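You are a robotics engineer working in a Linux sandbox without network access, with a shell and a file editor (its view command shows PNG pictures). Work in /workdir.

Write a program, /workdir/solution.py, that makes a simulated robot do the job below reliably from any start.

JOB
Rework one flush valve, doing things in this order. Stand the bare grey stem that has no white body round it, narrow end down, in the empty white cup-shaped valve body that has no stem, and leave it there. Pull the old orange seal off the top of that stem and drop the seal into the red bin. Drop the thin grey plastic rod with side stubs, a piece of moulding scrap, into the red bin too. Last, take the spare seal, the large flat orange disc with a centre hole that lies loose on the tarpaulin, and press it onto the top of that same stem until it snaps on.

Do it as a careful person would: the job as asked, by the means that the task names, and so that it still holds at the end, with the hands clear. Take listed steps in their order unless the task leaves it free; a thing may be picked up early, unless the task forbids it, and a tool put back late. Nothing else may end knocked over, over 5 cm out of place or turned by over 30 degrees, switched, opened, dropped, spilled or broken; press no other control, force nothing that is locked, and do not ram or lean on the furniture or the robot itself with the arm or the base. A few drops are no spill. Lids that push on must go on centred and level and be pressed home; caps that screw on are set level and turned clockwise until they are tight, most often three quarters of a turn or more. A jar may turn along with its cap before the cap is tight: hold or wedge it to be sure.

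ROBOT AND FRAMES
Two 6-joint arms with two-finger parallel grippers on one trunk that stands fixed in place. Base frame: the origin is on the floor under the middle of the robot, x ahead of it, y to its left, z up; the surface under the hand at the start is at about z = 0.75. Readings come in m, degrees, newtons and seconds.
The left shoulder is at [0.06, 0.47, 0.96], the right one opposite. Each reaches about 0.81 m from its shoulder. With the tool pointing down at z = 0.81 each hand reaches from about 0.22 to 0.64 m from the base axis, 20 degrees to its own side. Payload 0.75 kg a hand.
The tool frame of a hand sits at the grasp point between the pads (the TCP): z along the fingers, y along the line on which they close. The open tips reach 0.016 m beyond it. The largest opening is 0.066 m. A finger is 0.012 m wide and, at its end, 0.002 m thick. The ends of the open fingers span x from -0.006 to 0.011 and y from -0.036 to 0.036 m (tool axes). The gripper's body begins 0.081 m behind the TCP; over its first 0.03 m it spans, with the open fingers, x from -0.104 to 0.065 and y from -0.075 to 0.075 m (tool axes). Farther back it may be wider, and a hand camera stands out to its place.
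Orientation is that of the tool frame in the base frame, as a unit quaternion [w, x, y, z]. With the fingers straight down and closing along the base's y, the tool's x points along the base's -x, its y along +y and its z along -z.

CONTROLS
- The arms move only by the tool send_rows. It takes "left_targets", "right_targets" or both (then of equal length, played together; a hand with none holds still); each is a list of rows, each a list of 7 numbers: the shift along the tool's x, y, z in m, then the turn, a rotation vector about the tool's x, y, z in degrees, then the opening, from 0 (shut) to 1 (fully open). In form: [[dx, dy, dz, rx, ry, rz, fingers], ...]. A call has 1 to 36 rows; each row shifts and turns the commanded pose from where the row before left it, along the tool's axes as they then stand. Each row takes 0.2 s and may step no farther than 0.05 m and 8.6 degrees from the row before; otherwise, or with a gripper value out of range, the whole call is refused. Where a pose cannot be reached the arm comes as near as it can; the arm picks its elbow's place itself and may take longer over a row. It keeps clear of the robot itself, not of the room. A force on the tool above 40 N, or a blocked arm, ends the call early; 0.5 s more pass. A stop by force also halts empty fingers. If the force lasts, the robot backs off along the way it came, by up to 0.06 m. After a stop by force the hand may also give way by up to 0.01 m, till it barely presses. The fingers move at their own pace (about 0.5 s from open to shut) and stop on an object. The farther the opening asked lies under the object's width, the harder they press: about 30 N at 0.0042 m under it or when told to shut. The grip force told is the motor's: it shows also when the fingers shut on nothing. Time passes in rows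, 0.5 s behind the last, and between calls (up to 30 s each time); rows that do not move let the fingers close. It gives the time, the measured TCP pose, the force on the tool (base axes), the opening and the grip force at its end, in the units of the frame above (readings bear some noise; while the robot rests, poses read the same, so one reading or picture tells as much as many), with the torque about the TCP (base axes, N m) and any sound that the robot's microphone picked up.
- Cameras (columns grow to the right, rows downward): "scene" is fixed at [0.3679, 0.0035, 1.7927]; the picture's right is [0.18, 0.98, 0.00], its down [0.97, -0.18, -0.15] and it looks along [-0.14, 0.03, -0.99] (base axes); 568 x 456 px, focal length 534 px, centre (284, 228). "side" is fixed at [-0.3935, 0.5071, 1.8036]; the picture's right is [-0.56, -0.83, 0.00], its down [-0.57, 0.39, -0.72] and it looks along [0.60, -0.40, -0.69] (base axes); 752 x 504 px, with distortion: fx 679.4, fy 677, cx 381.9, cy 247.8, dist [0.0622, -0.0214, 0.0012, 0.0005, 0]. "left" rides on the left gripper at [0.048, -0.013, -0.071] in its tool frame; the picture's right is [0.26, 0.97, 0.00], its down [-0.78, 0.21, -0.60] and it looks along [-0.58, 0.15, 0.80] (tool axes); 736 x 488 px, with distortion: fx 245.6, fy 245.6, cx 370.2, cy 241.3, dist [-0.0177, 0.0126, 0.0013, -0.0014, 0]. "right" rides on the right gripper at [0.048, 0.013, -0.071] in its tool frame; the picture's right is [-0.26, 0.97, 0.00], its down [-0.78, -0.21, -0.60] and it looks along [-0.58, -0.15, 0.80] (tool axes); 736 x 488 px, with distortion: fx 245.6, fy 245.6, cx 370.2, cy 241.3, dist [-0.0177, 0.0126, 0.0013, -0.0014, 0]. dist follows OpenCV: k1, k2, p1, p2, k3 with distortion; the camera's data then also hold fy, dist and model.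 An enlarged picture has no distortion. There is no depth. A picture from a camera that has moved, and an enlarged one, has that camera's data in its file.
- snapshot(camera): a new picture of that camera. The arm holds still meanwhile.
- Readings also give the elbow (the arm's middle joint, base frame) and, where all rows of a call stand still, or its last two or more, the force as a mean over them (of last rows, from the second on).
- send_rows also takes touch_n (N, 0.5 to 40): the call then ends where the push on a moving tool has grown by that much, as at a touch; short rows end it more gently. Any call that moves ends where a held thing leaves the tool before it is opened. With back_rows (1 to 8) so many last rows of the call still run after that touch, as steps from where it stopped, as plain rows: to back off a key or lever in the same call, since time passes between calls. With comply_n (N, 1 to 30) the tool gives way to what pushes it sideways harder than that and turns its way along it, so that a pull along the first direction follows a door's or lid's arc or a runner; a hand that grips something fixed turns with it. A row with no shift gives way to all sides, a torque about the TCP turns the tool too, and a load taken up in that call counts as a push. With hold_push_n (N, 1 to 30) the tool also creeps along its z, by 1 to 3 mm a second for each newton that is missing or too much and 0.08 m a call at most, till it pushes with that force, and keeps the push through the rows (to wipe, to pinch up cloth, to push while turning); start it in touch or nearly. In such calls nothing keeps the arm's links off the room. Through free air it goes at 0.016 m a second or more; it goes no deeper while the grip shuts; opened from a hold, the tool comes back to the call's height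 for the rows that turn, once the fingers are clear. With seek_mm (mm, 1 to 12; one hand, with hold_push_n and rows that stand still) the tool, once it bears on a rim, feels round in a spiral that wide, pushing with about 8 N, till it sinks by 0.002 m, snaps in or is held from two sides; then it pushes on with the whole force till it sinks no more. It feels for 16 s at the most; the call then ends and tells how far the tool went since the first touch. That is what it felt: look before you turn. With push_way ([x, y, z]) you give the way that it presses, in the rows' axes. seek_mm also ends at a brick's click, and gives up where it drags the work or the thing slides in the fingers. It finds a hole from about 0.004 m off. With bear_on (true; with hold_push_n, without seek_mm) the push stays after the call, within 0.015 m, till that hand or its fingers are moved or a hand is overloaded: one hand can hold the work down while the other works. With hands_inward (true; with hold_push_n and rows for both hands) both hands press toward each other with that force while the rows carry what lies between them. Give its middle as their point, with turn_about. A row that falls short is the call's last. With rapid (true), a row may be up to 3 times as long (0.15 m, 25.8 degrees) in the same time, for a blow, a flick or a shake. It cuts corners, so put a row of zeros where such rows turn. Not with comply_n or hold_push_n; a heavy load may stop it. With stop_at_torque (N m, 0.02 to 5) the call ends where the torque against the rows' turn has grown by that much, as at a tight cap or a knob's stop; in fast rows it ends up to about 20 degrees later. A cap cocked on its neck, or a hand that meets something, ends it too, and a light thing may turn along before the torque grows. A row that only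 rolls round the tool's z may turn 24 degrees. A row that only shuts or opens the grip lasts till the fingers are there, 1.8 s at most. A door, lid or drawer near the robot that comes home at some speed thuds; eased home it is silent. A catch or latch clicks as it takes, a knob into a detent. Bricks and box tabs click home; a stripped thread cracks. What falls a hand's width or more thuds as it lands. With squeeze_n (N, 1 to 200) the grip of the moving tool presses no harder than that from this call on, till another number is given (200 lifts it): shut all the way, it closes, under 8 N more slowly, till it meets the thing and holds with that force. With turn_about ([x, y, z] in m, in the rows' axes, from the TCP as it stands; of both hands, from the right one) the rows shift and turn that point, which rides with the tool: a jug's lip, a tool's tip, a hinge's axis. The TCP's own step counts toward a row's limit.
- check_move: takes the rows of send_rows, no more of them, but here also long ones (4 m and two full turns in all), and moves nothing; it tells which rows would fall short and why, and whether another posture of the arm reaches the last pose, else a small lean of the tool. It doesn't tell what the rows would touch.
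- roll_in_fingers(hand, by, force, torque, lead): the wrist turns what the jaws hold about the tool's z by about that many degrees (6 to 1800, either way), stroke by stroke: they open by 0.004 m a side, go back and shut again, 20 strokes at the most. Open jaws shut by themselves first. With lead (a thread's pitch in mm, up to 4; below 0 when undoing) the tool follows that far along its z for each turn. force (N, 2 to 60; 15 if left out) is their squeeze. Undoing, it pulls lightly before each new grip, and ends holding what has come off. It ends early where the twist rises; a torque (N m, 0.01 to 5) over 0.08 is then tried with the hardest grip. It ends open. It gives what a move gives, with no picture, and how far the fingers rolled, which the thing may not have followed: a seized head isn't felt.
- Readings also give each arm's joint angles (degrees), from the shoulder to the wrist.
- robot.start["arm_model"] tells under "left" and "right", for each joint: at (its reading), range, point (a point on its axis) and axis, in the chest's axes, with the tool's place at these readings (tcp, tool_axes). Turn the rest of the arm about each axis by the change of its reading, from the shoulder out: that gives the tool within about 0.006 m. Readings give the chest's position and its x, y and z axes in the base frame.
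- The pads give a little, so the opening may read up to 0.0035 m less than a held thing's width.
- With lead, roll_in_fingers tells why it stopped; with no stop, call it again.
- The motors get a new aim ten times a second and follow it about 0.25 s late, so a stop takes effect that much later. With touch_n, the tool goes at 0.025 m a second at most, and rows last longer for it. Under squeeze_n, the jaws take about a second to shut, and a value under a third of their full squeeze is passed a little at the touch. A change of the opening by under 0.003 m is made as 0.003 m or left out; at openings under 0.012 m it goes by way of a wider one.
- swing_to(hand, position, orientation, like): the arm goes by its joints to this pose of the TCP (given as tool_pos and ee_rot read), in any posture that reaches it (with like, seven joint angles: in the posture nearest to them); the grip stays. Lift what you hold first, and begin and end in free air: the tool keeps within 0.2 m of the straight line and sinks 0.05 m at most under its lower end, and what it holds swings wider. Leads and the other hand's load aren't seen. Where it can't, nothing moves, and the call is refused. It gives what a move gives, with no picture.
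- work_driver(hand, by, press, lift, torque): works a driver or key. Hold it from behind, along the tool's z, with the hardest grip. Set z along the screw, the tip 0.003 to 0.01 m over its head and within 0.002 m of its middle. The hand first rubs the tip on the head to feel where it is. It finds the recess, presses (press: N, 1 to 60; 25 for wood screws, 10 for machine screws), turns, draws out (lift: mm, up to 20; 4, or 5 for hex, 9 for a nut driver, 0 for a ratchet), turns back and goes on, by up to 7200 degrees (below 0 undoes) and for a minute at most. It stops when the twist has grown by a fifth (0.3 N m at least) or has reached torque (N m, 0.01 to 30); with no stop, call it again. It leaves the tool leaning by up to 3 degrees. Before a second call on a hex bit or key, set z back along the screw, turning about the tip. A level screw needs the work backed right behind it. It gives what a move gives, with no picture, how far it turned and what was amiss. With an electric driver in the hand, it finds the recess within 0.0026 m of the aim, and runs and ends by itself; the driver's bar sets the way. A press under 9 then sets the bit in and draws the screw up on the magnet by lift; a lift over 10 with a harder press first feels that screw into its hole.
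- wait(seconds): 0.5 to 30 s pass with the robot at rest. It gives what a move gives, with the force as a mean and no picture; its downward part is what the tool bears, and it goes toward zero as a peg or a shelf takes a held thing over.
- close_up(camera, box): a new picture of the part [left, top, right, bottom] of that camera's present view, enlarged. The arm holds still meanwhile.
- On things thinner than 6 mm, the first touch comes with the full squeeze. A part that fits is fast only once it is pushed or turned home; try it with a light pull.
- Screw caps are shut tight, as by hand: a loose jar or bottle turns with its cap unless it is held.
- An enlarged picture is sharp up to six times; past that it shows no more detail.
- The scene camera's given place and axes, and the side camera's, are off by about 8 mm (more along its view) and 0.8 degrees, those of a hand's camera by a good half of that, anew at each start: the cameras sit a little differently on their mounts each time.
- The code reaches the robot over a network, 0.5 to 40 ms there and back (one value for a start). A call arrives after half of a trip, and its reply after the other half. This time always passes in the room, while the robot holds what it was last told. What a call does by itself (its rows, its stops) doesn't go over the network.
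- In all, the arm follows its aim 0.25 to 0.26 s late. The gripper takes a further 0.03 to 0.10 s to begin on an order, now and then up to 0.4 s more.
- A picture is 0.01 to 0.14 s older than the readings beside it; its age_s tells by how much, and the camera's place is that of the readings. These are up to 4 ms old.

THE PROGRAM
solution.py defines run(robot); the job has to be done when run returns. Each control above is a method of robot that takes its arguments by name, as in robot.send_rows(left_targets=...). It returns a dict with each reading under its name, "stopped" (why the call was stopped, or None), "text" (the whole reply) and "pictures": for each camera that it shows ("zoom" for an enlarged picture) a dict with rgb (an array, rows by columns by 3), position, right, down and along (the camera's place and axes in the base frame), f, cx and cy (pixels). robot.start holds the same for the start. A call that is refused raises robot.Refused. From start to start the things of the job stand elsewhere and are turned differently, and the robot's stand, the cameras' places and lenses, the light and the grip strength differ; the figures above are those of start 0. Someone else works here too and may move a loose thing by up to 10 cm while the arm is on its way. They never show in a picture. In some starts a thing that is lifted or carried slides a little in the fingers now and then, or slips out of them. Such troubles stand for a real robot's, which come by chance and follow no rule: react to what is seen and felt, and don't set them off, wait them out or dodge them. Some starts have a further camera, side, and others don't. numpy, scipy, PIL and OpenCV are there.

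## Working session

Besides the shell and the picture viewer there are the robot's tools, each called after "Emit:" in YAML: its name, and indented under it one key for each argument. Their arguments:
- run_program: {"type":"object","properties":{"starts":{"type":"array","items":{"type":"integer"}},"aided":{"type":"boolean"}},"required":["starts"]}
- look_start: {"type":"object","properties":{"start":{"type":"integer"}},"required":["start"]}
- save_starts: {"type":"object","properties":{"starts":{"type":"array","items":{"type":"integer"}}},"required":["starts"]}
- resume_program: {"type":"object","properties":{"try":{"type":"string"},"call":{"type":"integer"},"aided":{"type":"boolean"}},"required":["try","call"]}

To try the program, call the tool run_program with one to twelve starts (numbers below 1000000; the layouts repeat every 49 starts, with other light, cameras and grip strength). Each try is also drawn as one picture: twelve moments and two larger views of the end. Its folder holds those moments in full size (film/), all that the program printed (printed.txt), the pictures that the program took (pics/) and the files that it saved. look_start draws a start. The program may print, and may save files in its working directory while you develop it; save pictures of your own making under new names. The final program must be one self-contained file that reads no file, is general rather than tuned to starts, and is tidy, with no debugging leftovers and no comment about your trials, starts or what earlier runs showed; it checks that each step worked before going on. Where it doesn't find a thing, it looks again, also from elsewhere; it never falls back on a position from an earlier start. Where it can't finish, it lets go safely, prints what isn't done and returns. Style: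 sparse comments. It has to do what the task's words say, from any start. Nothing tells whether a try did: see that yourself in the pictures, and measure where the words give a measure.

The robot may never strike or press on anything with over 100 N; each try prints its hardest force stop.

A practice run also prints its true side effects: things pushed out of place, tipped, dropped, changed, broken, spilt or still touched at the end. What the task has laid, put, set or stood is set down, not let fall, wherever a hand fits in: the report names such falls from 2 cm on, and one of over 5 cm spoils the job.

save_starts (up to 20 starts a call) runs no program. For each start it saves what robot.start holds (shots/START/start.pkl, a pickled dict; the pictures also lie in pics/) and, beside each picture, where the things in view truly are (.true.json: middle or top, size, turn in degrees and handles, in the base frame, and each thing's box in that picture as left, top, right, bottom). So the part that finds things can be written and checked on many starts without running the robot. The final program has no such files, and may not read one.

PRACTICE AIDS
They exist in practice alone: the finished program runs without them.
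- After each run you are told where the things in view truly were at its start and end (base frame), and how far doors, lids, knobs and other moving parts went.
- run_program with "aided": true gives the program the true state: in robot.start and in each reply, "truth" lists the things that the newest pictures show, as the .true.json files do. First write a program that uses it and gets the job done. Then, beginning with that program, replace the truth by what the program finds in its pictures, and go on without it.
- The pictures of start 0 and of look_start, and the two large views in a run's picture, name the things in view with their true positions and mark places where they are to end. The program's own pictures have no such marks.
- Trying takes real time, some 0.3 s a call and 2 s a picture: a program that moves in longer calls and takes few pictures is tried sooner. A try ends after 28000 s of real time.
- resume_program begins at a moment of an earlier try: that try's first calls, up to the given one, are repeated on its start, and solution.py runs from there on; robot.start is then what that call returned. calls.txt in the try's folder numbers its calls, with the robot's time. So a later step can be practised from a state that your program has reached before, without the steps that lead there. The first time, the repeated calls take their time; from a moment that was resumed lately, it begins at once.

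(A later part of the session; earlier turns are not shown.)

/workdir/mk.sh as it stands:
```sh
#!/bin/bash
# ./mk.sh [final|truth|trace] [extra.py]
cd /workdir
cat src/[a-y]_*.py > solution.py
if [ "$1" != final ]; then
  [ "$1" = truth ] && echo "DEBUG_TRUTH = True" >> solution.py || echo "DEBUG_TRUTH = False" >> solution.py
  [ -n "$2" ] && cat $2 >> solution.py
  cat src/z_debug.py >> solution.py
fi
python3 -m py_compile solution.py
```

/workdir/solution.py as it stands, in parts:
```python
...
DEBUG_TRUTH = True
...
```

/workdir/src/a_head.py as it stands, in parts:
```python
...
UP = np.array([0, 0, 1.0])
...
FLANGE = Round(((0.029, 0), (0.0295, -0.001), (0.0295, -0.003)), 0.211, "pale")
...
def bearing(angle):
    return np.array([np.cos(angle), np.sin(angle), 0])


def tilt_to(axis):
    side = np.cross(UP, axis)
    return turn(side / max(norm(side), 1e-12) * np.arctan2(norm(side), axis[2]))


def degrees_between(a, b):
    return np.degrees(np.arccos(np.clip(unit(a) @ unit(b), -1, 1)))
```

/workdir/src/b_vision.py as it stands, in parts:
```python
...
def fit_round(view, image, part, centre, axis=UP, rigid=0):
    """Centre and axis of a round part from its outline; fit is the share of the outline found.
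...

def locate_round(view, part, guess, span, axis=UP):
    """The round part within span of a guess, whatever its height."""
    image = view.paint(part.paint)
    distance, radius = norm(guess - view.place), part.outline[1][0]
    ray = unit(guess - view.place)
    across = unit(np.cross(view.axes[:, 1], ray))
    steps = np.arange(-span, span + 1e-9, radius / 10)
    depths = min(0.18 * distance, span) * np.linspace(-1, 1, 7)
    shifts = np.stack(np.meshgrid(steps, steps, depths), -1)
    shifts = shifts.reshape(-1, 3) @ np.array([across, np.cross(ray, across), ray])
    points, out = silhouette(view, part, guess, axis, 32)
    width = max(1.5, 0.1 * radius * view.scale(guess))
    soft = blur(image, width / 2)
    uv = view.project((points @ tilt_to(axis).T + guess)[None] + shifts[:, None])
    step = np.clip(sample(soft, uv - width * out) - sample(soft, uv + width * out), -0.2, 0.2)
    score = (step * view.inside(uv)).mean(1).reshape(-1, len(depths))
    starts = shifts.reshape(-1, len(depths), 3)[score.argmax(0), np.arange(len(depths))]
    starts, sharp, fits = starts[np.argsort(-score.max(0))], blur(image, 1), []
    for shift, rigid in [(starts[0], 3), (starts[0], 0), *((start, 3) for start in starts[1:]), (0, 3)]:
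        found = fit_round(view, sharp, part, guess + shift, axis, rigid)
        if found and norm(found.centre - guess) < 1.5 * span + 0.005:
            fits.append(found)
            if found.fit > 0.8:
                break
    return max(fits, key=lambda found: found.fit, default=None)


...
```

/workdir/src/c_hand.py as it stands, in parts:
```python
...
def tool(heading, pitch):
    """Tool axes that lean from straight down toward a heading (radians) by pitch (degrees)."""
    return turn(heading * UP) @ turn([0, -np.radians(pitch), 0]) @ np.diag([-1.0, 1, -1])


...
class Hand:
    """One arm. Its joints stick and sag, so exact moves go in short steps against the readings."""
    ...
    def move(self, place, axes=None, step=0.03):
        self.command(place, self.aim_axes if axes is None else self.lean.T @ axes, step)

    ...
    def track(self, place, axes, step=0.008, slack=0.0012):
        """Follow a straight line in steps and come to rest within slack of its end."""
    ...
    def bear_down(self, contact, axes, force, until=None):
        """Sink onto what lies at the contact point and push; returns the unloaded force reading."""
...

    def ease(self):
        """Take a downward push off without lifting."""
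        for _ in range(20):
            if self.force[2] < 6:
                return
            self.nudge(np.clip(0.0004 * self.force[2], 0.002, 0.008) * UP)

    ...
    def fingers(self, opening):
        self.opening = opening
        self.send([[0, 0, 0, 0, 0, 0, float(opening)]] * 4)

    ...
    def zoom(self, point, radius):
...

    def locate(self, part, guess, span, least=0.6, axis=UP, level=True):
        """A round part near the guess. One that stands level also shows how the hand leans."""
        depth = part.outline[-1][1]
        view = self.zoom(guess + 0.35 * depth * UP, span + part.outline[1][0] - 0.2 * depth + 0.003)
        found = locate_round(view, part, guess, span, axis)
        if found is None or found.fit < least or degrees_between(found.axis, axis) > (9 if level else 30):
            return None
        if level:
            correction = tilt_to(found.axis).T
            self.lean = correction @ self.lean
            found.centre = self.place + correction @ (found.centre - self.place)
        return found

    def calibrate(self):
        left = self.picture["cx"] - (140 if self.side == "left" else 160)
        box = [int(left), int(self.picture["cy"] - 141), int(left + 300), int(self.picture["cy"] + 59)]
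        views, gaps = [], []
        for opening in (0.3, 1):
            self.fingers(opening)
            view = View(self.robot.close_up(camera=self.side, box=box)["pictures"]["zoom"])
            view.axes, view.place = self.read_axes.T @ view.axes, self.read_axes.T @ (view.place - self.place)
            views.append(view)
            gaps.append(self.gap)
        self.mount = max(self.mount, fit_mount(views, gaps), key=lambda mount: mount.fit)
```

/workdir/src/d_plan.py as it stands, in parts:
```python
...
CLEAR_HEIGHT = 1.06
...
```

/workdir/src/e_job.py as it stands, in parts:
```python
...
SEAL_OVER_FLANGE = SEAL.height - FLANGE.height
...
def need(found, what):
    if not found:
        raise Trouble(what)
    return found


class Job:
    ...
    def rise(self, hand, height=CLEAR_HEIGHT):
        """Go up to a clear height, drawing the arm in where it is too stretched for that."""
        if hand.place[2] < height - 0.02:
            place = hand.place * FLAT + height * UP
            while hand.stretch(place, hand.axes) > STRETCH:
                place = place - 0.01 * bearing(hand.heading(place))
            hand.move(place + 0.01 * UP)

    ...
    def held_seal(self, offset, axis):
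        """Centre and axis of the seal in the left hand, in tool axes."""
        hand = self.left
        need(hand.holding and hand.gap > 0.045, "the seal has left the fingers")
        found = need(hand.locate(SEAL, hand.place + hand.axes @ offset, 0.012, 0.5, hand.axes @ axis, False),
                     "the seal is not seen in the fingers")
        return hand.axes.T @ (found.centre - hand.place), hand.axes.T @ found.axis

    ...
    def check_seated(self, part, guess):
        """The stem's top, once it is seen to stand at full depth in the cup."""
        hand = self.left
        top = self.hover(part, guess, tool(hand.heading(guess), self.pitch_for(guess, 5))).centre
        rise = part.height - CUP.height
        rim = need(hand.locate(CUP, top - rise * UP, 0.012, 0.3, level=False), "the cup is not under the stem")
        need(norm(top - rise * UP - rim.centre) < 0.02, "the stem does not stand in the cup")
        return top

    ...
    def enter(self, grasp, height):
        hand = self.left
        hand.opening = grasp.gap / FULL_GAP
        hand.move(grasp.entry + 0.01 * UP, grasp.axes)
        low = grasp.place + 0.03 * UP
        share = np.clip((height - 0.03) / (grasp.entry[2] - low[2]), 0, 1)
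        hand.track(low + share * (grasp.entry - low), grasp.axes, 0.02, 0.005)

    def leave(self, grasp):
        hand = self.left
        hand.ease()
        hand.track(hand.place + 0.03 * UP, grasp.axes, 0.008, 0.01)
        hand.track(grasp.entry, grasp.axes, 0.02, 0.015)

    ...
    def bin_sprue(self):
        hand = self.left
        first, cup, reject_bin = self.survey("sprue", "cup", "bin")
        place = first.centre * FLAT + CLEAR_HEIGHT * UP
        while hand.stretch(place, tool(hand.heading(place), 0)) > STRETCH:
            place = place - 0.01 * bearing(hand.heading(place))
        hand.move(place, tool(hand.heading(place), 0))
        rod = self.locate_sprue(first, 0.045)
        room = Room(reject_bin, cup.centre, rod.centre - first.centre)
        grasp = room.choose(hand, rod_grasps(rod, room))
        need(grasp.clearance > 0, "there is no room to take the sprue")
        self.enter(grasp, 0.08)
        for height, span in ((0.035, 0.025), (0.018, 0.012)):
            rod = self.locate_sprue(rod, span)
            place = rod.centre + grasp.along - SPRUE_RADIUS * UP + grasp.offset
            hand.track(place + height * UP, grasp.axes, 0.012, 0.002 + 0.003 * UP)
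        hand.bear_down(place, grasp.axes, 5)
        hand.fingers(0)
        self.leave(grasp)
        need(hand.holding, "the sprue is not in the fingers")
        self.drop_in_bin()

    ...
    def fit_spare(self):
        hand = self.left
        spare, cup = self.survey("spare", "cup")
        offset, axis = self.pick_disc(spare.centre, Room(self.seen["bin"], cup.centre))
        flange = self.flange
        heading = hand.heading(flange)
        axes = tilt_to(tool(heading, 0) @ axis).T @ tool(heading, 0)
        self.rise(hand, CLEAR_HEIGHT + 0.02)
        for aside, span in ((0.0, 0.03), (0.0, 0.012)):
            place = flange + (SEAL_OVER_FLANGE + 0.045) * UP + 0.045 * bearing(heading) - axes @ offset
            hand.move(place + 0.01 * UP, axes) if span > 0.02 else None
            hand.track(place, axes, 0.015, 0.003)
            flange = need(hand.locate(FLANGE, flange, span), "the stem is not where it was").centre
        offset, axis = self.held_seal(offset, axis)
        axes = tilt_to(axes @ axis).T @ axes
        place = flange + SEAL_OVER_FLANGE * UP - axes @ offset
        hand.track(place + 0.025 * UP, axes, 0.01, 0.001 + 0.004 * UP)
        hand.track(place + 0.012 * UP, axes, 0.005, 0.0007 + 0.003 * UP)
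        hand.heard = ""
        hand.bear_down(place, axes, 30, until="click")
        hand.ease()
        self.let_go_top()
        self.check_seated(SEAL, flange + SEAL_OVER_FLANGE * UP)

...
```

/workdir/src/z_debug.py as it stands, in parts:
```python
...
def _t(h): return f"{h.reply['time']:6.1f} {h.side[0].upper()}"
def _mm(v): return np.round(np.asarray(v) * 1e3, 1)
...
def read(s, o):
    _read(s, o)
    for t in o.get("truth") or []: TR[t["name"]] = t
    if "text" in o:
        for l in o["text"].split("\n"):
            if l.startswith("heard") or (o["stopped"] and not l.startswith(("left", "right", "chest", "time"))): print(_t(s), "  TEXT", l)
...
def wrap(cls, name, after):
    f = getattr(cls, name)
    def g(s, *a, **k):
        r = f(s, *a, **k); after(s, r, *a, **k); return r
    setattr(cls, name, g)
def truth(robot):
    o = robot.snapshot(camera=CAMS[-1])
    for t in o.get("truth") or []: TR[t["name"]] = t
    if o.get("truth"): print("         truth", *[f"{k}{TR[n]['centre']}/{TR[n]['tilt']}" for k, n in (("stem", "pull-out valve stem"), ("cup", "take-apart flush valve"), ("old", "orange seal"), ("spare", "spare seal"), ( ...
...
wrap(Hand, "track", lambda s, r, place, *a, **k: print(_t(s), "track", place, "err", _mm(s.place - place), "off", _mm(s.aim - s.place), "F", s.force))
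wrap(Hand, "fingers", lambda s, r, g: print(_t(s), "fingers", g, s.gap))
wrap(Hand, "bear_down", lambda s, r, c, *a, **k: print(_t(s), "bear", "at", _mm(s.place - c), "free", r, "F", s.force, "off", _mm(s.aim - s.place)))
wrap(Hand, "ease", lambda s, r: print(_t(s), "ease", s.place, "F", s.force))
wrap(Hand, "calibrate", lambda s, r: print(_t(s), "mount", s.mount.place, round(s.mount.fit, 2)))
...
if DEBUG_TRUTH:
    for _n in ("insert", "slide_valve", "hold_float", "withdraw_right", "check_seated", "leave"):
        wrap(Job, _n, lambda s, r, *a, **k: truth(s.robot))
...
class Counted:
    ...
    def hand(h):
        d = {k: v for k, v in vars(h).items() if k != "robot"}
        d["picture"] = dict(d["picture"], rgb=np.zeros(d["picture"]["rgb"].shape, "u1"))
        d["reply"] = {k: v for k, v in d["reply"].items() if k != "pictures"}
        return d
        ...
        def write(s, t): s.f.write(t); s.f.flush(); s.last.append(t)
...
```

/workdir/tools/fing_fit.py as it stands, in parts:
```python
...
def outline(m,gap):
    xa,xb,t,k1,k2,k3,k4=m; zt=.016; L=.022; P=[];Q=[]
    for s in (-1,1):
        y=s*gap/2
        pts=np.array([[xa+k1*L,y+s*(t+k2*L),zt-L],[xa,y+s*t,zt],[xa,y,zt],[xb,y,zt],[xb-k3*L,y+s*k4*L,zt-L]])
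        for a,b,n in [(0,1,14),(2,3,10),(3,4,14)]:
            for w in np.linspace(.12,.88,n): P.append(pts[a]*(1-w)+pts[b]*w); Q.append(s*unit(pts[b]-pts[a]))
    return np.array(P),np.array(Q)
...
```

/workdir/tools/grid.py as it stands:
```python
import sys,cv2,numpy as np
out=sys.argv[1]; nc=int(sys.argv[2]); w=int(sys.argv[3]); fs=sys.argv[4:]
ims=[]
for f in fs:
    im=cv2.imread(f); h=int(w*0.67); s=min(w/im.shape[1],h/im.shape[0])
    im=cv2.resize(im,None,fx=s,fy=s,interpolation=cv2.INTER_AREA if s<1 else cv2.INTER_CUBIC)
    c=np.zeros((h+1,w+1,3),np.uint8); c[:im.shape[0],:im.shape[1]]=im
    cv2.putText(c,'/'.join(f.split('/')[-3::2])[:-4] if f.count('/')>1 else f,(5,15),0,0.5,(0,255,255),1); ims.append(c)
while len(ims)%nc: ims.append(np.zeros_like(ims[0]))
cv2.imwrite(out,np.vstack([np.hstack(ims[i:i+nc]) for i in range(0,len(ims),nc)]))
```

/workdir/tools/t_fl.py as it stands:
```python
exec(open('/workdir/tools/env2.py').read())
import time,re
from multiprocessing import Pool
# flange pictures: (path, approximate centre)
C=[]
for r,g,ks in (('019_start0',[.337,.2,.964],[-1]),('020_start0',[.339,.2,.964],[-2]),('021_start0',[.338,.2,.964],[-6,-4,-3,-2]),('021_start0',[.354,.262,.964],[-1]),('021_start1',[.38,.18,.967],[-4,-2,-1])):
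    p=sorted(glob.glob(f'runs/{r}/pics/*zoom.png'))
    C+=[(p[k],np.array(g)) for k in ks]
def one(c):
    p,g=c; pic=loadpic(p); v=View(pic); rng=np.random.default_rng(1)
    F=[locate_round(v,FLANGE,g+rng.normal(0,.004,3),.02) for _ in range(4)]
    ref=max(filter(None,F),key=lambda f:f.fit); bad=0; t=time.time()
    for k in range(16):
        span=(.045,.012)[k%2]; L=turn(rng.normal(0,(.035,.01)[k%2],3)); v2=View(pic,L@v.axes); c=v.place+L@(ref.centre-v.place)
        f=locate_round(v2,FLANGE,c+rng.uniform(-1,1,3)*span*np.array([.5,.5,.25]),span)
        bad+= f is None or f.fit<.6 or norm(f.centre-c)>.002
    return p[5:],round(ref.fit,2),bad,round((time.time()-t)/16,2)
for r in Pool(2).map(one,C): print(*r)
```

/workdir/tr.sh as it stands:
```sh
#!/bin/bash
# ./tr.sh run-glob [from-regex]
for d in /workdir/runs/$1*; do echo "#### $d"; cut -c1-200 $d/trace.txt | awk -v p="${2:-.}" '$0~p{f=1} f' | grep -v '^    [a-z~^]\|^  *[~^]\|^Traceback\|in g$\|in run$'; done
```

```bash
cd /workdir; ./tr.sh 022 'fingers 1'
```

```text
#### /workdir/runs/022_start0
 204.9 L fingers 1 0.0658
 210.4 L track [0.345  0.2697 1.0113] err [-0.6  0.4  0.3] off [ 1.1 -0.9 11.2] F [ 1.4 -1.1 -9.3]
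 212.3 L locate FLANGE [0.3507 0.2653 0.9637] d [ 1.4 -2.  -0.4] n [-0.1  0.3] fit 0.93
 212.3 L locate CUP [0.3534 0.2639 0.8696] d [ 2.7 -1.4 -1.1] n [-2.4  0.7] fit 0.61
         truth stem[0.348, 0.271, 0.869]/0 cup[0.348, 0.27, 0.809]/0 old[0.312, -0.095, 0.756]/0 spare[0.5, 0.25, 0.752]/0 rod[0.235, 0.135, 0.753]/0
         truth stem[0.348, 0.271, 0.869]/0 cup[0.348, 0.27, 0.809]/0 old[0.312, -0.095, 0.756]/0 spare[0.5, 0.25, 0.752]/0 rod[0.235, 0.135, 0.753]/0
== slide_home done at call 261, 212 s
 214.5 L survey stem[0.4317 0.1139 0.985 ] spare[0.5004 0.232  0.752 ] sprue[0.2355 0.1176 0.753 ] cup[0.3489 0.255  0.868 ] bin[ 0.3198 -0.1373  0.75  ]
 218.2 L sprue [0.2351 0.1236 0.7545] d [-0.4  6.   1.5] len 0.0994 ang 1.9
 218.2 L grasp clear 0.030 cost 0.67 gap 0.037 z [-0.3089  0.0092 -0.9511] y [-0.0298 -0.9996  0.    ] entry [  0.    0.  272.3]
 233.3 L track [0.2183 0.1356 0.8477] err [-0.7  0.4  0.5] off [-1.8  0.6 -5.5] F [ 1.3 -3.3  6.7]
 233.3 L sprue [0.2362 0.1311 0.7537] d [ 1.1  7.5 -0.9] len 0.0984 ang 0.1
 236.5 L track [0.2194 0.1431 0.8033] err [1.  0.2 0.3] off [-3.9  1.8 -5.3] F [ 1.6 -4.   6.4]
 236.5 L sprue [0.2356 0.131  0.7533] d [-0.6 -0.1 -0.4] len 0.0986 ang 0.1
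 238.1 L track [0.2188 0.143  0.7859] err [ 2.  -0.4  0.5] off [-6.8  2.  -5.6] F [ 3.9 -3.4  6.4]
 243.2 L bear at [-0.8  0.9 -1.7] free 6.4 F [-5.6 10.7 13.6] off [-3.6 -0.5 -6.2]
 244.0 L   TEXT stops so far: 1, the hardest at 40 N
 244.0 L   TEXT stopped in row 1 (left hand): the force on the tool passed its limit at 40 N (the readings are from after the stop); the commanded pose is now the measured one
  File "solution.py", line 1040, in bin_sprue
  File "solution.py", line 510, in fingers
  File "solution.py", line 438, in send
<run_path>.Trouble: the left arm stopped: stopped in row 1 (left hand): the force on the tool passed its limit at 40 N (the readings are from after the stop); the commanded pose is now the measured on
```

```bash
cd /workdir && ls runs/022_start0/pics | tail -4; ls runs/022_start0/film; tail -3 runs/022_start0/calls.txt; python3 tools/grid.py v/g.png 2 700 $(ls runs/022_start0/pics/*zoom.png | tail -1) $(ls runs/022_start0/film/* | tail -1)
```

```text
312_zoom.json
312_zoom.png
317_zoom.json
317_zoom.png
00_0s.png
01_18s.png
02_40s.png
03_56s.png
04_72s.png
05_88s.png
06_110s.png
07_130s.png
08_153s.png
09_183s.png
10_214s.png
11_244s.png
291 242.4 s send_rows
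292 243.2 s send_rows
293 244.0 s send_rows
```

View /workdir/v/g.png

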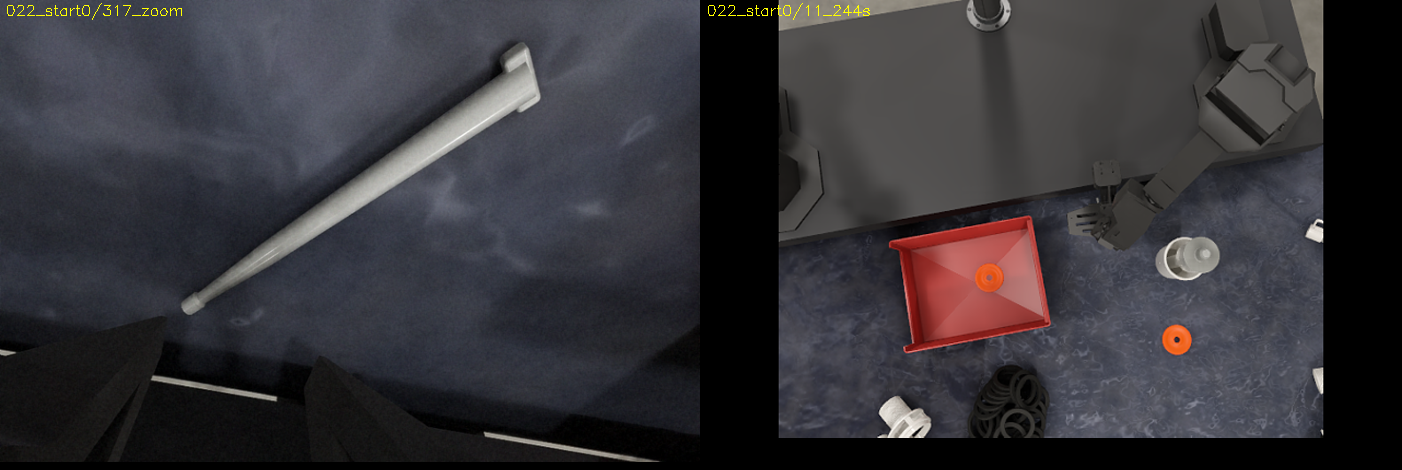

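```bash
cd /workdir && python3 - <<'E'
p='src/e_job.py'; s=open(p).read()
s=s.replace('''        hand.bear_down(place, grasp.axes, 5)
        hand.fingers(0)
''','''        hand.bear_down(place, grasp.axes, 5)
        hand.ease(0)
        hand.fingers(0)
''')
open(p,'w').write(s)
p='src/c_hand.py'; s=open(p).read()
s=s.replace('''    def ease(self):
        """Take a downward push off without lifting."""
        for _ in range(20):
            if self.force[2] < 6:
                return
''','''    def ease(self, rest=6):
        """Take a downward push off without lifting."""
        for _ in range(20):
            if self.force[2] < rest:
                return
''')
open(p,'w').write(s)
p='src/z_debug.py'; s=open(p).read()
s=s.replace('''lambda s, r: print(_t(s), "ease"''','''lambda s, r, *a: print(_t(s), "ease"''')
s=s.replace('''print(_t(s), "fingers", g, s.gap))''','''print(_t(s), "fingers", g, s.gap, s.place, "F", s.force))
LOUD = [0]
wrap(Hand, "nudge", lambda s, r, d, *a: LOUD[0] and print(_t(s), "   nudge", _mm(d), "at", _mm(s.place), "F", s.force))
def loud(cls, name):
    f = getattr(cls, name)
    def g(*a, **k):
        LOUD[0] += 1
        try: return f(*a, **k)
        finally: LOUD[0] -= 1
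    setattr(cls, name, g)
loud(Hand, "bear_down"); loud(Hand, "ease")''')
open(p,'w').write(s)
E
./mk.sh truth runs/021_start0/state_pull_seal.txt
```

```text
(no output)
```

Emit:
resume_program:
  try: "021_start0"
  call: 202
  aided: true

```text
start 0: the program ran to its end; ended at 355 s after 224 calls; force stops 0; side effects: none; picture: runs/023_start0/film.png
truly, at the start (base frame, m): pull-out valve stem middle [0.43, 0.13, 0.869], turned -90.0 degrees; take-apart flush valve middle [0.35, 0.27, 0.809], turned -90.0 degrees; orange seal middle [0.43, 0.13, 0.985], turned -90.0 degrees; reject bin middle [0.32, -0.12, 0.812], turned 0.0 degrees; plastic sprue middle [0.235, 0.135, 0.753], turned 142.0 degrees; spare seal middle [0.5, 0.25, 0.752], turned -90.0 degrees; rubber washer middle [0.527, -0.063, 0.79], turned 25.0 degrees; rubber washer middle [0.507, -0.086, 0.778], turned 122.0 degrees; rubber washer middle [0.514, -0.092, 0.778], turned 87.0 degrees; rubber washer middle [0.538, -0.055, 0.789], turned 144.0 degrees; rubber washer middle [0.521, -0.102, 0.779], turned 82.0 degrees; rubber washer middle [0.527, -0.111, 0.779], turned -179.0 degrees; rubber washer middle [0.536, -0.123, 0.778], turned -121.0 degrees; torn rubber washer middle [0.622, 0.537, 0.786], turned 17.0 degrees; valve base middle [0.622, 0.534, 0.785], turned 17.0 degrees; rubber washer middle [0.589, -0.084, 0.806], turned -51.0 degrees
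truly, at the end (base frame, m): pull-out valve stem middle [0.35, 0.269, 0.869], turned -81.0 degrees; take-apart flush valve middle [0.349, 0.269, 0.809], turned -93.0 degrees; orange seal middle [0.312, -0.095, 0.756], turned -103.0 degrees; reject bin middle [0.32, -0.12, 0.812], turned 0.0 degrees; plastic sprue middle [0.354, -0.062, 0.757], turned 133.0 degrees; spare seal middle [0.349, 0.259, 0.985], turned -135.0 degrees
truly, parts that move: valve stem slides from 0 (shut) to -32 (open) mm: 1.5 at the start, 0.4 to 1.5 on the way, 0.4 at the end
<run_path>.Trouble: the stem is not where it was
```

```bash
cd /workdir; ./tr.sh 023 '238.1'
```

```text
#### /workdir/runs/023_start0
```

```bash
cd /workdir && ./tr.sh 023 'sprue \\[' | cut -c1-150; python3 tools/grid.py v/g.png 3 480 $(ls runs/023_start0/pics/*zoom.png | tail -6)
```

```text
#### /workdir/runs/023_start0
 221.3 L sprue [0.2326 0.1223 0.7545] d [-2.8  4.7  1.5] len 0.0994 ang 1.7
 221.3 L grasp clear 0.014 cost 0.16 gap 0.026 z [-0.1253  0.0937 -0.9877] y [0.5987 0.801  0.    ] entry [  0.    0.  273.9]
 233.8 L track [0.2507 0.1088 0.8461] err [ 0.6  0.4 -0.5] off [-3.   1.3 -4.9] F [ 1.7 -3.1  6.5]
 233.8 L sprue [0.2326 0.1266 0.7532] d [ 0.   4.3 -1.3] len 0.0982 ang 0.5
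 237.0 L track [0.2507 0.1132 0.8013] err [ 0.6  0.4 -0.5] off [-5.1  2.5 -5.9] F [ 1.9 -2.8  5.6]
 237.0 L sprue [0.2327 0.1273 0.7537] d [0.  0.6 0.5] len 0.0994 ang 0.1
 239.2 L track [0.2507 0.1138 0.7848] err [-0.5  0.7 -3.4] off [-3.8 -1.1 -1.3] F [1.3 0.2 3.3]
 240.0 L    nudge [ 0.3 -0.5 -4.9] at [250.3 114.2 777.9] F [-2.9  6.4  5.8]
 240.7 L    nudge [ 0.3 -0.3 -3.7] at [251.  112.3 775.6] F [-1.   3.2  5.7]
 241.4 L    nudge [-0.2  1.  -2.9] at [250.7 112.2 772.9] F [-1.6  4.8  3.4]
 242.2 L    nudge [-0.   1.1 -2. ] at [250.7 113.  771.4] F [0.2 0.3 5.4]
 242.9 L    nudge [-0.   0.6 -2. ] at [250.1 113.4 769.5] F [0.5 0.8 5.6]
 243.6 L    nudge [ 0.4  0.3 -2. ] at [250.9 114.  767.3] F [-0.6  1.2  6.1]
 244.3 L    nudge [-0.2 -0.1 -2. ] at [251.  113.9 764.7] F [-0.6  0.   6.5]
 245.1 L    nudge [-0.2 -0.1 -2. ] at [251.1 113.9 764.6] F [ 0.   0.9 10.4]
 245.8 L    nudge [-0. -0. -2.] at [251.1 113.9 764.6] F [-3.8  4.7 13.7]
 245.8 L bear at [ 0.4  0.1 -2.2] free 5.8 F [-3.8  4.7 13.7] off [-4.3  1.5 -8. ]
 246.5 L    nudge [0.  0.  5.5] at [251.1 113.9 764.7] F [-0.5 -0.3  5.5]
 247.3 L    nudge [0.  0.  2.2] at [251.1 114.  764.7] F [ 3.2 -4.6  1.7]
 248.0 L    nudge [0. 0. 2.] at [250.9 114.9 765.1] F [ 2.4 -4.8 -1.3]
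 248.0 L ease [0.2509 0.1149 0.7651] F [ 2.4 -4.8 -1.3]
 249.5 L fingers 0 0.0055 [0.2507 0.1152 0.7651] F [ 3.3 -4.8 -0.1]
 249.5 L ease [0.2507 0.1152 0.7651] F [ 3.3 -4.8 -0.1]
 252.9 L track [0.2507 0.1152 0.7951] err [ 0.8 -0.4 -0.3] off [ 1.2 -7.9 14.7] F [  0.4   0.1 -10.2]
 265.0 L track [0.2507 0.1088 1.04  ] err [1.  0.1 1.3] off [-3.4  0.3 13.9] F [ 0.3  1.  -9.8]
         truth stem[0.35, 0.269, 0.869]/0 cup[0.349, 0.269, 0.809]/0 old[0.312, -0.095, 0.756]/0 spare[0.5, 0.25, 0.752]/0 rod[0.238, 0.13, 1.029]/17
 271.6 L   TEXT heard: thud
 271.6 L fingers 1 0.0658 [ 0.3066 -0.1024  0.9377] F [-5.1 11.9 -0.6]
== bin_sprue done at call 326, 273 s
 276.5 L survey stem[0.4317 0.1139 0.985 ] sprue[0.2355 0.1176 0.753 ] bin[ 0.3199 -0.1372  0.75  ] spare[0.5006 0.232  0.752 ] cup[0.3505 0.2536 0.86
 276.5 L grasp clear 0.030 cost 0.15 gap 0.066 z [-0.0871 -0.0024 -0.9962] y [-0.0281  0.9996  0.    ] entry [  0.   50.  273.9]
 288.5 L track [0.5024 0.2505 0.8861] err [ 0.9 -0.4 -1. ] off [-5.3 -1.8 -9.1] F [ 2.3 -0.3  6.1]
 288.5 L locate SPARE [0.5012 0.2471 0.7518] d [ 0.6 15.1 -0.2] n [-1.4  0.3] fit 1.00
 292.7 L track [0.503  0.2471 0.8259] err [ 0.1  0.3 -0.1] off [-4.7 -0.6 -7.7] F [ 4.7 -0.8  4.9]
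 292.7 L locate SPARE [0.5002 0.2469 0.7515] d [-1.1 -0.2 -0.3] n [-0.4 -0.2] fit 1.00
 294.9 L track [0.5019 0.247  0.7956] err [ 0.7 -0.8 -0.3] off [-5.6  0.4 -8.4] F [ 4.4 -0.2  6.6]
 294.9 L locate SPARE [0.5002 0.2473 0.7516] d [0.1 0.4 0.2] n [0. 0.] fit 1.00
 296.5 L track [0.502  0.2473 0.7817] err [-0.6  0.9 -0.1] off [-5.3  0.4 -7.7] F [ 3.4 -1.9  4.8]
 297.2 L    nudge [ 0.4 -0.6 -5.3] at [499.  247.9 773.6] F [-6.2  3.2  5.1]
 297.9 L    nudge [ 2.1 -0.4 -2.6] at [498.2 249.  769.6] F [-17.6   8.3   5.4]
 298.6 L    nudge [ 2.7 -1.2 -2. ] at [501.8 247.2 767.9] F [-16.7   7.8   4.2]
 299.4 L    nudge [ 0.1  0.1 -2. ] at [504.  245.9 767.9] F [-1.   0.3  6.4]
 300.1 L    nudge [-1.4  1.  -2. ] at [503.9 245.9 766.3] F [ 5.9 -3.2  4.6]
 300.8 L    nudge [-1.3  1.  -2. ] at [504.1 246.1 766.2] F [ 5.5 -4.   8.4]
 301.6 L    nudge [-0.  0. -2.] at [504.1 246.1 766.2] F [ 5.7 -2.7  9.5]
 302.3 L    nudge [-0.  0. -2.] at [504.2 246.1 766.2] F [ 6.6 -4.6 12.5]
 302.3 L bear at [ 2.2 -1.2  0.5] free 5.1 F [ 6.6 -4.6 12.5] off [ -5.6   2.4 -12.2]
 303.0 L    nudge [0. 0. 5.] at [504.2 246.2 766.3] F [ 4.9 -2.8  5.6]
 303.7 L    nudge [0.  0.  2.2] at [504.1 246.2 766.4] F [ 5.1 -4.   4.6]
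 304.5 L    nudge [0. 0. 2.] at [503.9 246.3 766.5] F [ 7.3 -4.3  0.4]
 305.2 L    nudge [0. 0. 2.] at [501.6 247.2 766.6] F [ 6.1 -3.1  1.2]
 305.9 L    nudge [0. 0. 2.] at [500.3 247.8 766.4] F [-0.2  0.7  0. ]
 306.6 L    nudge [0. 0. 2.] at [499.9 247.9 766.6] F [ 4.2 -2.  -1.2]
 306.6 L ease [0.4999 0.2479 0.7666] F [ 4.2 -2.  -1.2]
 308.2 L fingers 0 0.0568 [0.4994 0.2487 0.7665] F [ 6.5 -3.5  0.3]
 308.2 L ease [0.4994 0.2487 0.7665] F [ 6.5 -3.5  0.3]
 311.5 L track [0.4994 0.2487 0.7965] err [ 1.  -0.7  0.5] off [ 1.3 -2.9 13.5] F [14.  -6.  -8.2]
 323.5 L track [0.5024 0.282  1.04  ] err [-0.1  0.9  2.4] off [-1.9  1.1 15. ] F [-4.3  1.  -9.7]
         truth stem[0.35, 0.269, 0.869]/0 cup[0.349, 0.269, 0.809]/0 old[0.312, -0.095, 0.756]/0 spare[0.503, 0.286, 1.028]/1 rod[0.354, -0.062, 0.757
 323.5 L locate SEAL [0.5031 0.283  1.0273] d [-0.3  1.6 -0.2] n [-1.5  0.4] fit 0.98
 327.4 L track [0.388  0.237  1.0476] err [-0.9 -0.5  0. ] off [-2.4  3.6  9.3] F [ 17.5 -11.4   5.3]
 327.4 L locate FLANGE [0.3446 0.2593 0.9622] d [-7.2 -3.7 -1.3] n [-1.7 -2.1] fit 0.96
 328.9 L track [0.3809 0.2333 1.0463] err [0.8 1.2 1. ] off [-3.9  1.5  7.7] F [ 17.5 -12.2   6.4]
 328.9 L locate FLANGE [0.3461 0.2598 0.9612] d [ 1.4  0.4 -0.9] n [1.1 0.4] fit 0.70
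 328.9 L locate SEAL [0.3824 0.2344 1.0322] d [ 0.1 -0.  -0. ] n [-1.   0.1] fit 0.93
 333.2 L track [0.3456 0.2598 1.0253] err [0.4 0.3 1.4] off [-3.9  2.8  4.2] F [ 13.5 -11.7   4.8]
 335.4 L track [0.3456 0.2598 1.0123] err [-0.1  0.1  2.5] off [-2.6  1.9 -0.2] F [10.1 -7.5  4.9]
 336.2 L    nudge [ 0.1 -0.  -4.8] at [ 345.1  260.1 1013. ] F [ 5.5 -4.6  6.2]
 336.9 L    nudge [ 0.4 -0.2 -4.2] at [ 345.3  260.2 1010.8] F [ 3.1 -1.2  5.1]
 337.6 L    nudge [ 0.2 -0.3 -3.5] at [ 345.1  260.1 1009.1] F [ 1.9 -1.3  7.4]
 338.3 L    nudge [ 0.4 -0.2 -2.9] at [ 345.6  259.8 1005.2] F [-1.   2.2  3.2]
 339.1 L    nudge [ 0.  0. -2.] at [ 345.1  259.9 1004.3] F [ 2.2 -1.5  7.8]
 339.8 L    nudge [ 0.4 -0.  -2. ] at [ 345.7  259.6 1003.5] F [ 4.5 -3.  12.8]
 340.5 L    nudge [-0.  0. -2.] at [ 346.1  259.5 1003.4] F [ 4.7 -4.1 17.5]
 341.2 L    nudge [-0.  0. -2.] at [ 347.   258.7 1003.3] F [ 6.5 -4.9 20.7]
 342.0 L    nudge [-0.  0. -2.] at [ 348.   258.8 1003.5] F [10.1 -7.  24.9]
 342.7 L    nudge [-0.  0. -2.] at [ 347.8  259.  1003.5] F [ 9.  -6.3 27.3]
 343.4 L    nudge [-0.  0. -2.] at [ 347.8  258.9 1003.4] F [ 8.9 -7.5 30.1]
 344.1 L    nudge [-0.  0. -2.] at [ 347.9  258.9 1003.4] F [10.5 -8.8 31.4]
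 344.9 L    nudge [-0.  0. -2.] at [ 348.4  258.7 1003.4] F [10.8 -9.5 35. ]
 344.9 L bear at [ 2.8 -1.1  3.1] free 7.4 F [10.8 -9.5 35. ] off [ -4.1   2.4 -22.2]
 345.6 L    nudge [0. 0. 8.] at [ 346.1  260.6 1003.3] F [-2.7  1.1 13. ]
 346.3 L    nudge [0.  0.  5.2] at [ 344.2  262.  1003.3] F [-9.8  7.5  3.8]
 346.3 L ease [0.3442 0.262  1.0033] F [-9.8  7.5  3.8]
 348.7 L fingers 1 0.0661 [0.3442 0.262  1.0034] F [ 0.9 -1.9  0.9]
 354.2 L track [0.347  0.2598 1.0532] err [ 0.5 -0.1  2.6] off [-1.8 -0.1  8.5] F [-0.2  1.3 -9.3]
 355.1 L locate SEAL NONE [0.3461 0.2598 0.9852]
  File "solution.py", line 1087, in fit_spare
  File "solution.py", line 880, in check_seated
  File "solution.py", line 780, in hover
  File "solution.py", line 713, in need
<run_path>.Trouble: the stem is not where it was
```

View /workdir/v/g.png

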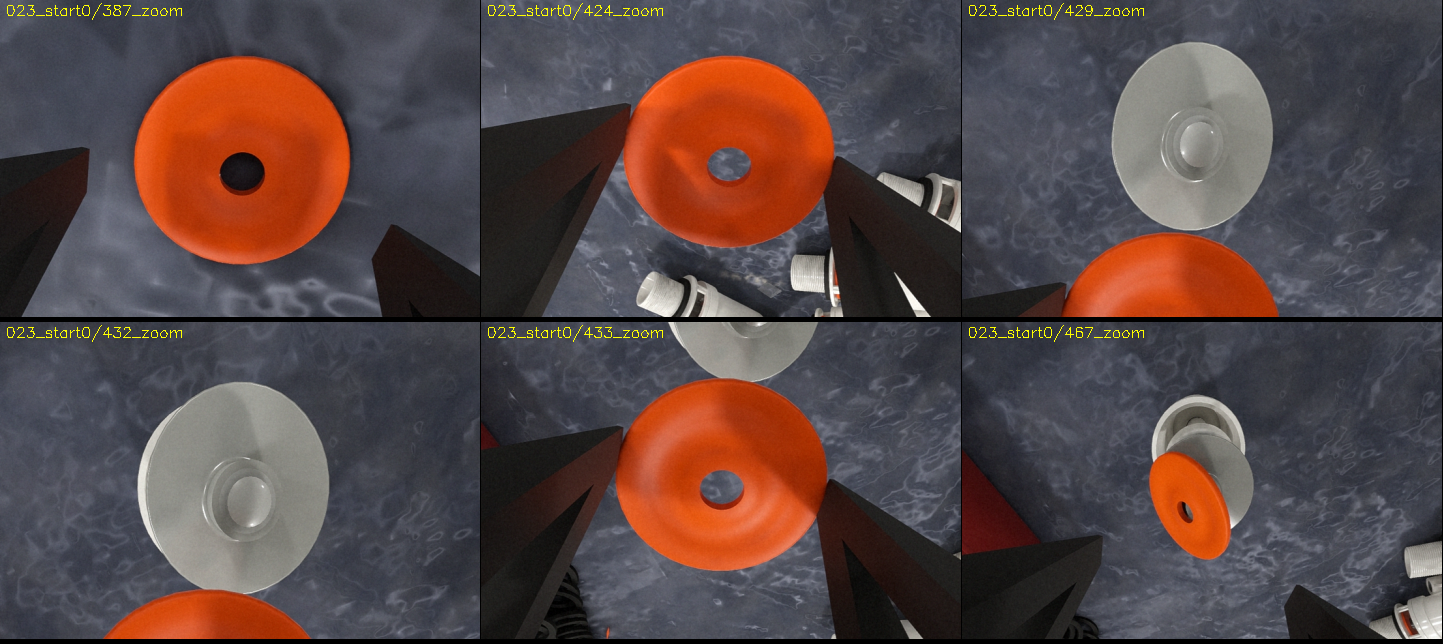

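```bash
cd /workdir && python3 - <<'E'
p='src/b_vision.py'; s=open(p).read()
s=s.replace("def locate_round(view, part, guess, span, axis=UP):","def locate_round(view, part, guess, span, axis=UP, rigid=3):")
s=s.replace('''    for shift, rigid in [(starts[0], 3), (starts[0], 0), *((start, 3) for start in starts[1:]), (0, 3)]:
        found = fit_round(view, sharp, part, guess + shift, axis, rigid)
''','''    for shift in (*starts, 0):
        found = fit_round(view, sharp, part, guess + shift, axis, rigid)
''')
open(p,'w').write(s)
p='src/c_hand.py'; s=open(p).read()
old=s[s.index("    def locate(self"):s.index("    def calibrate")]
new='''    def locate(self, part, guess, span, least=0.6, axis=UP, tilt="level"):
        """A round part near the guess. Its tilt is "known", "free", or "level" and so shows the hand's lean."""
        depth = part.outline[-1][1]
        view = self.zoom(guess + 0.35 * depth * UP, span + part.outline[1][0] - 0.2 * depth + 0.003)
        found = locate_round(view, part, guess, span, axis, {"known": 5, "level": 3, "free": 0}[tilt])
        if found is None or found.fit < least or degrees_between(found.axis, axis) > (30 if tilt == "free" else 9):
            return None
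        if tilt == "level":
            correction = tilt_to(found.axis).T
            self.lean = correction @ self.lean
            found.centre = self.place + correction @ (found.centre - self.place)
        return found

'''
s=s.replace(old,new)
open(p,'w').write(s)
p='src/e_job.py'; s=open(p).read()
s=s.replace("hand.axes @ axis, False)",'hand.axes @ axis, "free")').replace("0.3, level=False)",'0.3, tilt="known")')
old=s[s.index("        flange = self.flange\n"):s.index("        hand.heard = \"\"\n        hand.bear_down(place, axes, 30")]
new='''        flange = self.flange
        heading = hand.heading(flange)
        axes = tilt_to(tool(heading, 0) @ axis).T @ tool(heading, 0)
        self.rise(hand, CLEAR_HEIGHT + 0.02)
        beside = (SEAL_OVER_FLANGE + 0.045) * UP + 0.03 * bearing(heading) + 0.06 * bearing(heading + np.pi / 2)
        hand.move(flange + beside + 0.015 * UP - axes @ offset, axes)
        flange = need(hand.locate(FLANGE, flange, 0.04), "the stem is not where it was").centre
        hand.track(flange + beside - axes @ offset, axes, 0.015, 0.004)
        flange = need(hand.locate(FLANGE, flange, 0.012), "the stem has moved").centre
        offset, axis = self.held_seal(offset, axis)
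        axes = tilt_to(axes @ axis).T @ axes
        for height, span in ((0.035, 0.012), (0.016, 0.006), (0.01, 0.004)):
            hand.track(flange + (SEAL_OVER_FLANGE + height) * UP - axes @ offset, axes, 0.015, 0.001 + 0.001 * UP)
            flange = need(hand.locate(FLANGE, flange, span, 0.3, tilt="known"), "the stem has moved").centre
        place = flange + SEAL_OVER_FLANGE * UP - axes @ offset
        hand.track(place + 0.008 * UP, axes, 0.005, 0.0006 + 0.001 * UP)
'''
s=s.replace(old,new)
s=s.replace("grasp.axes, 0.02, 0.005)","grasp.axes, np.clip(1.5 * grasp.clearance, 0.02, 0.04), 0.005)").replace("grasp.axes, 0.02, 0.015)","grasp.axes, np.clip(1.5 * grasp.clearance, 0.02, 0.04), 0.015)")
open(p,'w').write(s)
p='src/z_debug.py'; s=open(p).read()
s=s.replace('''"check_seated", "leave"):''','''"check_seated", "leave", "held_seal"):''')
s=s.replace('''loud(Hand, "bear_down"); loud(Hand, "ease")''','''loud(Job, "_press") if hasattr(Job, "_press") else None
_bd = Hand.bear_down
def _bear(s, c, axes, force, until=None):
    if until:
        if DEBUG_TRUTH: truth(s.robot)
        LOUD[0] += 1
    try: return _bd(s, c, axes, force, until)
    finally: LOUD[0] = 0
Hand.bear_down = _bear''')
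open(p,'w').write(s)
E
python3 tools/t_fl.py | awk '{printf "%s/%s ",$2,$3}'; ./mk.sh truth runs/023_start0/state_bin_sprue.txt
```

```text
0.88/0 0.9/0 0.89/0 0.92/0 0.86/0 0.77/2 0.91/0 0.88/0 0.91/0 0.87/1 
```

Emit:
resume_program:
  try: "023_start0"
  call: 326
  aided: true

```text
start 0: the program ran to its end; ended at 336 s after 77 calls; force stops 0; side effects: spare seal is still touched; picture: runs/024_start0/film.png
truly, at the start (base frame, m): pull-out valve stem middle [0.43, 0.13, 0.869], turned -90.0 degrees; take-apart flush valve middle [0.35, 0.27, 0.809], turned -90.0 degrees; orange seal middle [0.43, 0.13, 0.985], turned -90.0 degrees; reject bin middle [0.32, -0.12, 0.812], turned 0.0 degrees; plastic sprue middle [0.235, 0.135, 0.753], turned 142.0 degrees; spare seal middle [0.5, 0.25, 0.752], turned -90.0 degrees; rubber washer middle [0.527, -0.063, 0.79], turned 25.0 degrees; rubber washer middle [0.507, -0.086, 0.778], turned 122.0 degrees; rubber washer middle [0.514, -0.092, 0.778], turned 87.0 degrees; rubber washer middle [0.538, -0.055, 0.789], turned 144.0 degrees; rubber washer middle [0.521, -0.102, 0.779], turned 82.0 degrees; rubber washer middle [0.527, -0.111, 0.779], turned -179.0 degrees; rubber washer middle [0.536, -0.123, 0.778], turned -121.0 degrees; torn rubber washer middle [0.622, 0.537, 0.786], turned 17.0 degrees; valve base middle [0.622, 0.534, 0.785], turned 17.0 degrees; rubber washer middle [0.589, -0.084, 0.806], turned -51.0 degrees
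truly, at the end (base frame, m): pull-out valve stem middle [0.35, 0.269, 0.869], turned -81.0 degrees; take-apart flush valve middle [0.349, 0.269, 0.809], turned -93.0 degrees; orange seal middle [0.312, -0.095, 0.756], turned -103.0 degrees; reject bin middle [0.32, -0.12, 0.812], turned 0.0 degrees; plastic sprue middle [0.363, -0.041, 0.757], turned 146.0 degrees; spare seal middle [0.35, 0.267, 1.003], turned -125.0 degrees; rubber washer middle [0.538, -0.055, 0.789], turned 144.0 degrees; rubber washer middle [0.527, -0.063, 0.79], turned 25.0 degrees; torn rubber washer middle [0.622, 0.537, 0.786], turned 17.0 degrees; valve base middle [0.622, 0.534, 0.785], turned 17.0 degrees
truly, parts that move: valve stem slides from 0 (shut) to -32 (open) mm: 1.5 at the start, 0.4 to 1.5 on the way, 1.5 at the end
<run_path>.Trouble: the stem has moved
```

```bash
cd /workdir; ./tr.sh 024 'fingers 0' | cut -c1-160;  python3 tools/grid.py v/g.png 3 480 $(ls runs/024_start0/pics/*zoom.png | tail -9)
```

```text
#### /workdir/runs/024_start0
 304.9 L fingers 0 0.0568 [0.5003 0.2485 0.7658] F [16.4 -6.4  3.3]
 304.9 L ease [0.5003 0.2485 0.7658] F [16.4 -6.4  3.3]
 308.4 L track [0.5003 0.2485 0.7958] err [-0.8 -0.7 -0.9] off [ 6.6 -3.1 18.3] F [-2.5  1.1 -9.2]
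 317.9 L track [0.5023 0.282  1.04  ] err [0.2 1.6 4.9] off [-2.1 -1.   5.8] F [-0.8 -0.6 -2.7]
         truth stem[0.35, 0.269, 0.869]/0 cup[0.349, 0.269, 0.809]/0 old[0.312, -0.095, 0.756]/0 spare[0.502, 0.287, 1.031]/1 rod[0.363, -0.041, 0.757]/1
 317.9 L locate SEAL [0.5024 0.2838 1.0303] d [-0.3  1.3 -0.3] n [-1.6  0.1] fit 1.00
         truth stem[0.35, 0.269, 0.869]/0 cup[0.349, 0.269, 0.809]/0 old[0.312, -0.095, 0.756]/0 spare[0.502, 0.287, 1.031]/1 rod[0.363, -0.041, 0.757]/1
 320.9 L locate FLANGE [0.3494 0.2639 0.9613] d [-2.4  0.9 -2.2] n [-0.1  0.3] fit 0.75
 322.9 L track [0.4088 0.295  1.045 ] err [-1.4  1.  -0.1] off [-3.1  1.4  6.7] F [ 18.3 -10.5   6.3]
 322.9 L locate FLANGE [0.3499 0.261  0.9625] d [ 0.5 -2.9  1.1] n [ 0.3 -1.7] fit 0.76
 322.9 L locate SEAL [0.4072 0.2961 1.0302] d [ 0.1 -0.  -0. ] n [-0.3  1.6] fit 0.96
         truth stem[0.35, 0.269, 0.869]/0 cup[0.349, 0.269, 0.809]/0 old[0.312, -0.095, 0.756]/0 spare[0.408, 0.301, 1.031]/0 rod[0.363, -0.041, 0.757]/1
 334.4 L track [0.3502 0.2605 1.0361] err [-0.5 -0.2 -1.2] off [-2.1 -0.3 -5.9] F [-4.1  4.2  0. ]
 334.4 L locate FLANGE [0.3488 0.2617 0.9613] d [-1.1  0.8 -1.2] n [0. 0.] fit 0.38
 336.1 L track [0.349  0.2613 1.0159] err [-0.4 -0.3  1. ] off [-1.3  0.6 -9. ] F [ 1.7 -3.   6.7]
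 336.1 L locate FLANGE NONE [0.3488 0.2617 0.9613]
  File "solution.py", line 1082, in fit_spare
  File "solution.py", line 713, in need
<run_path>.Trouble: the stem has moved
```

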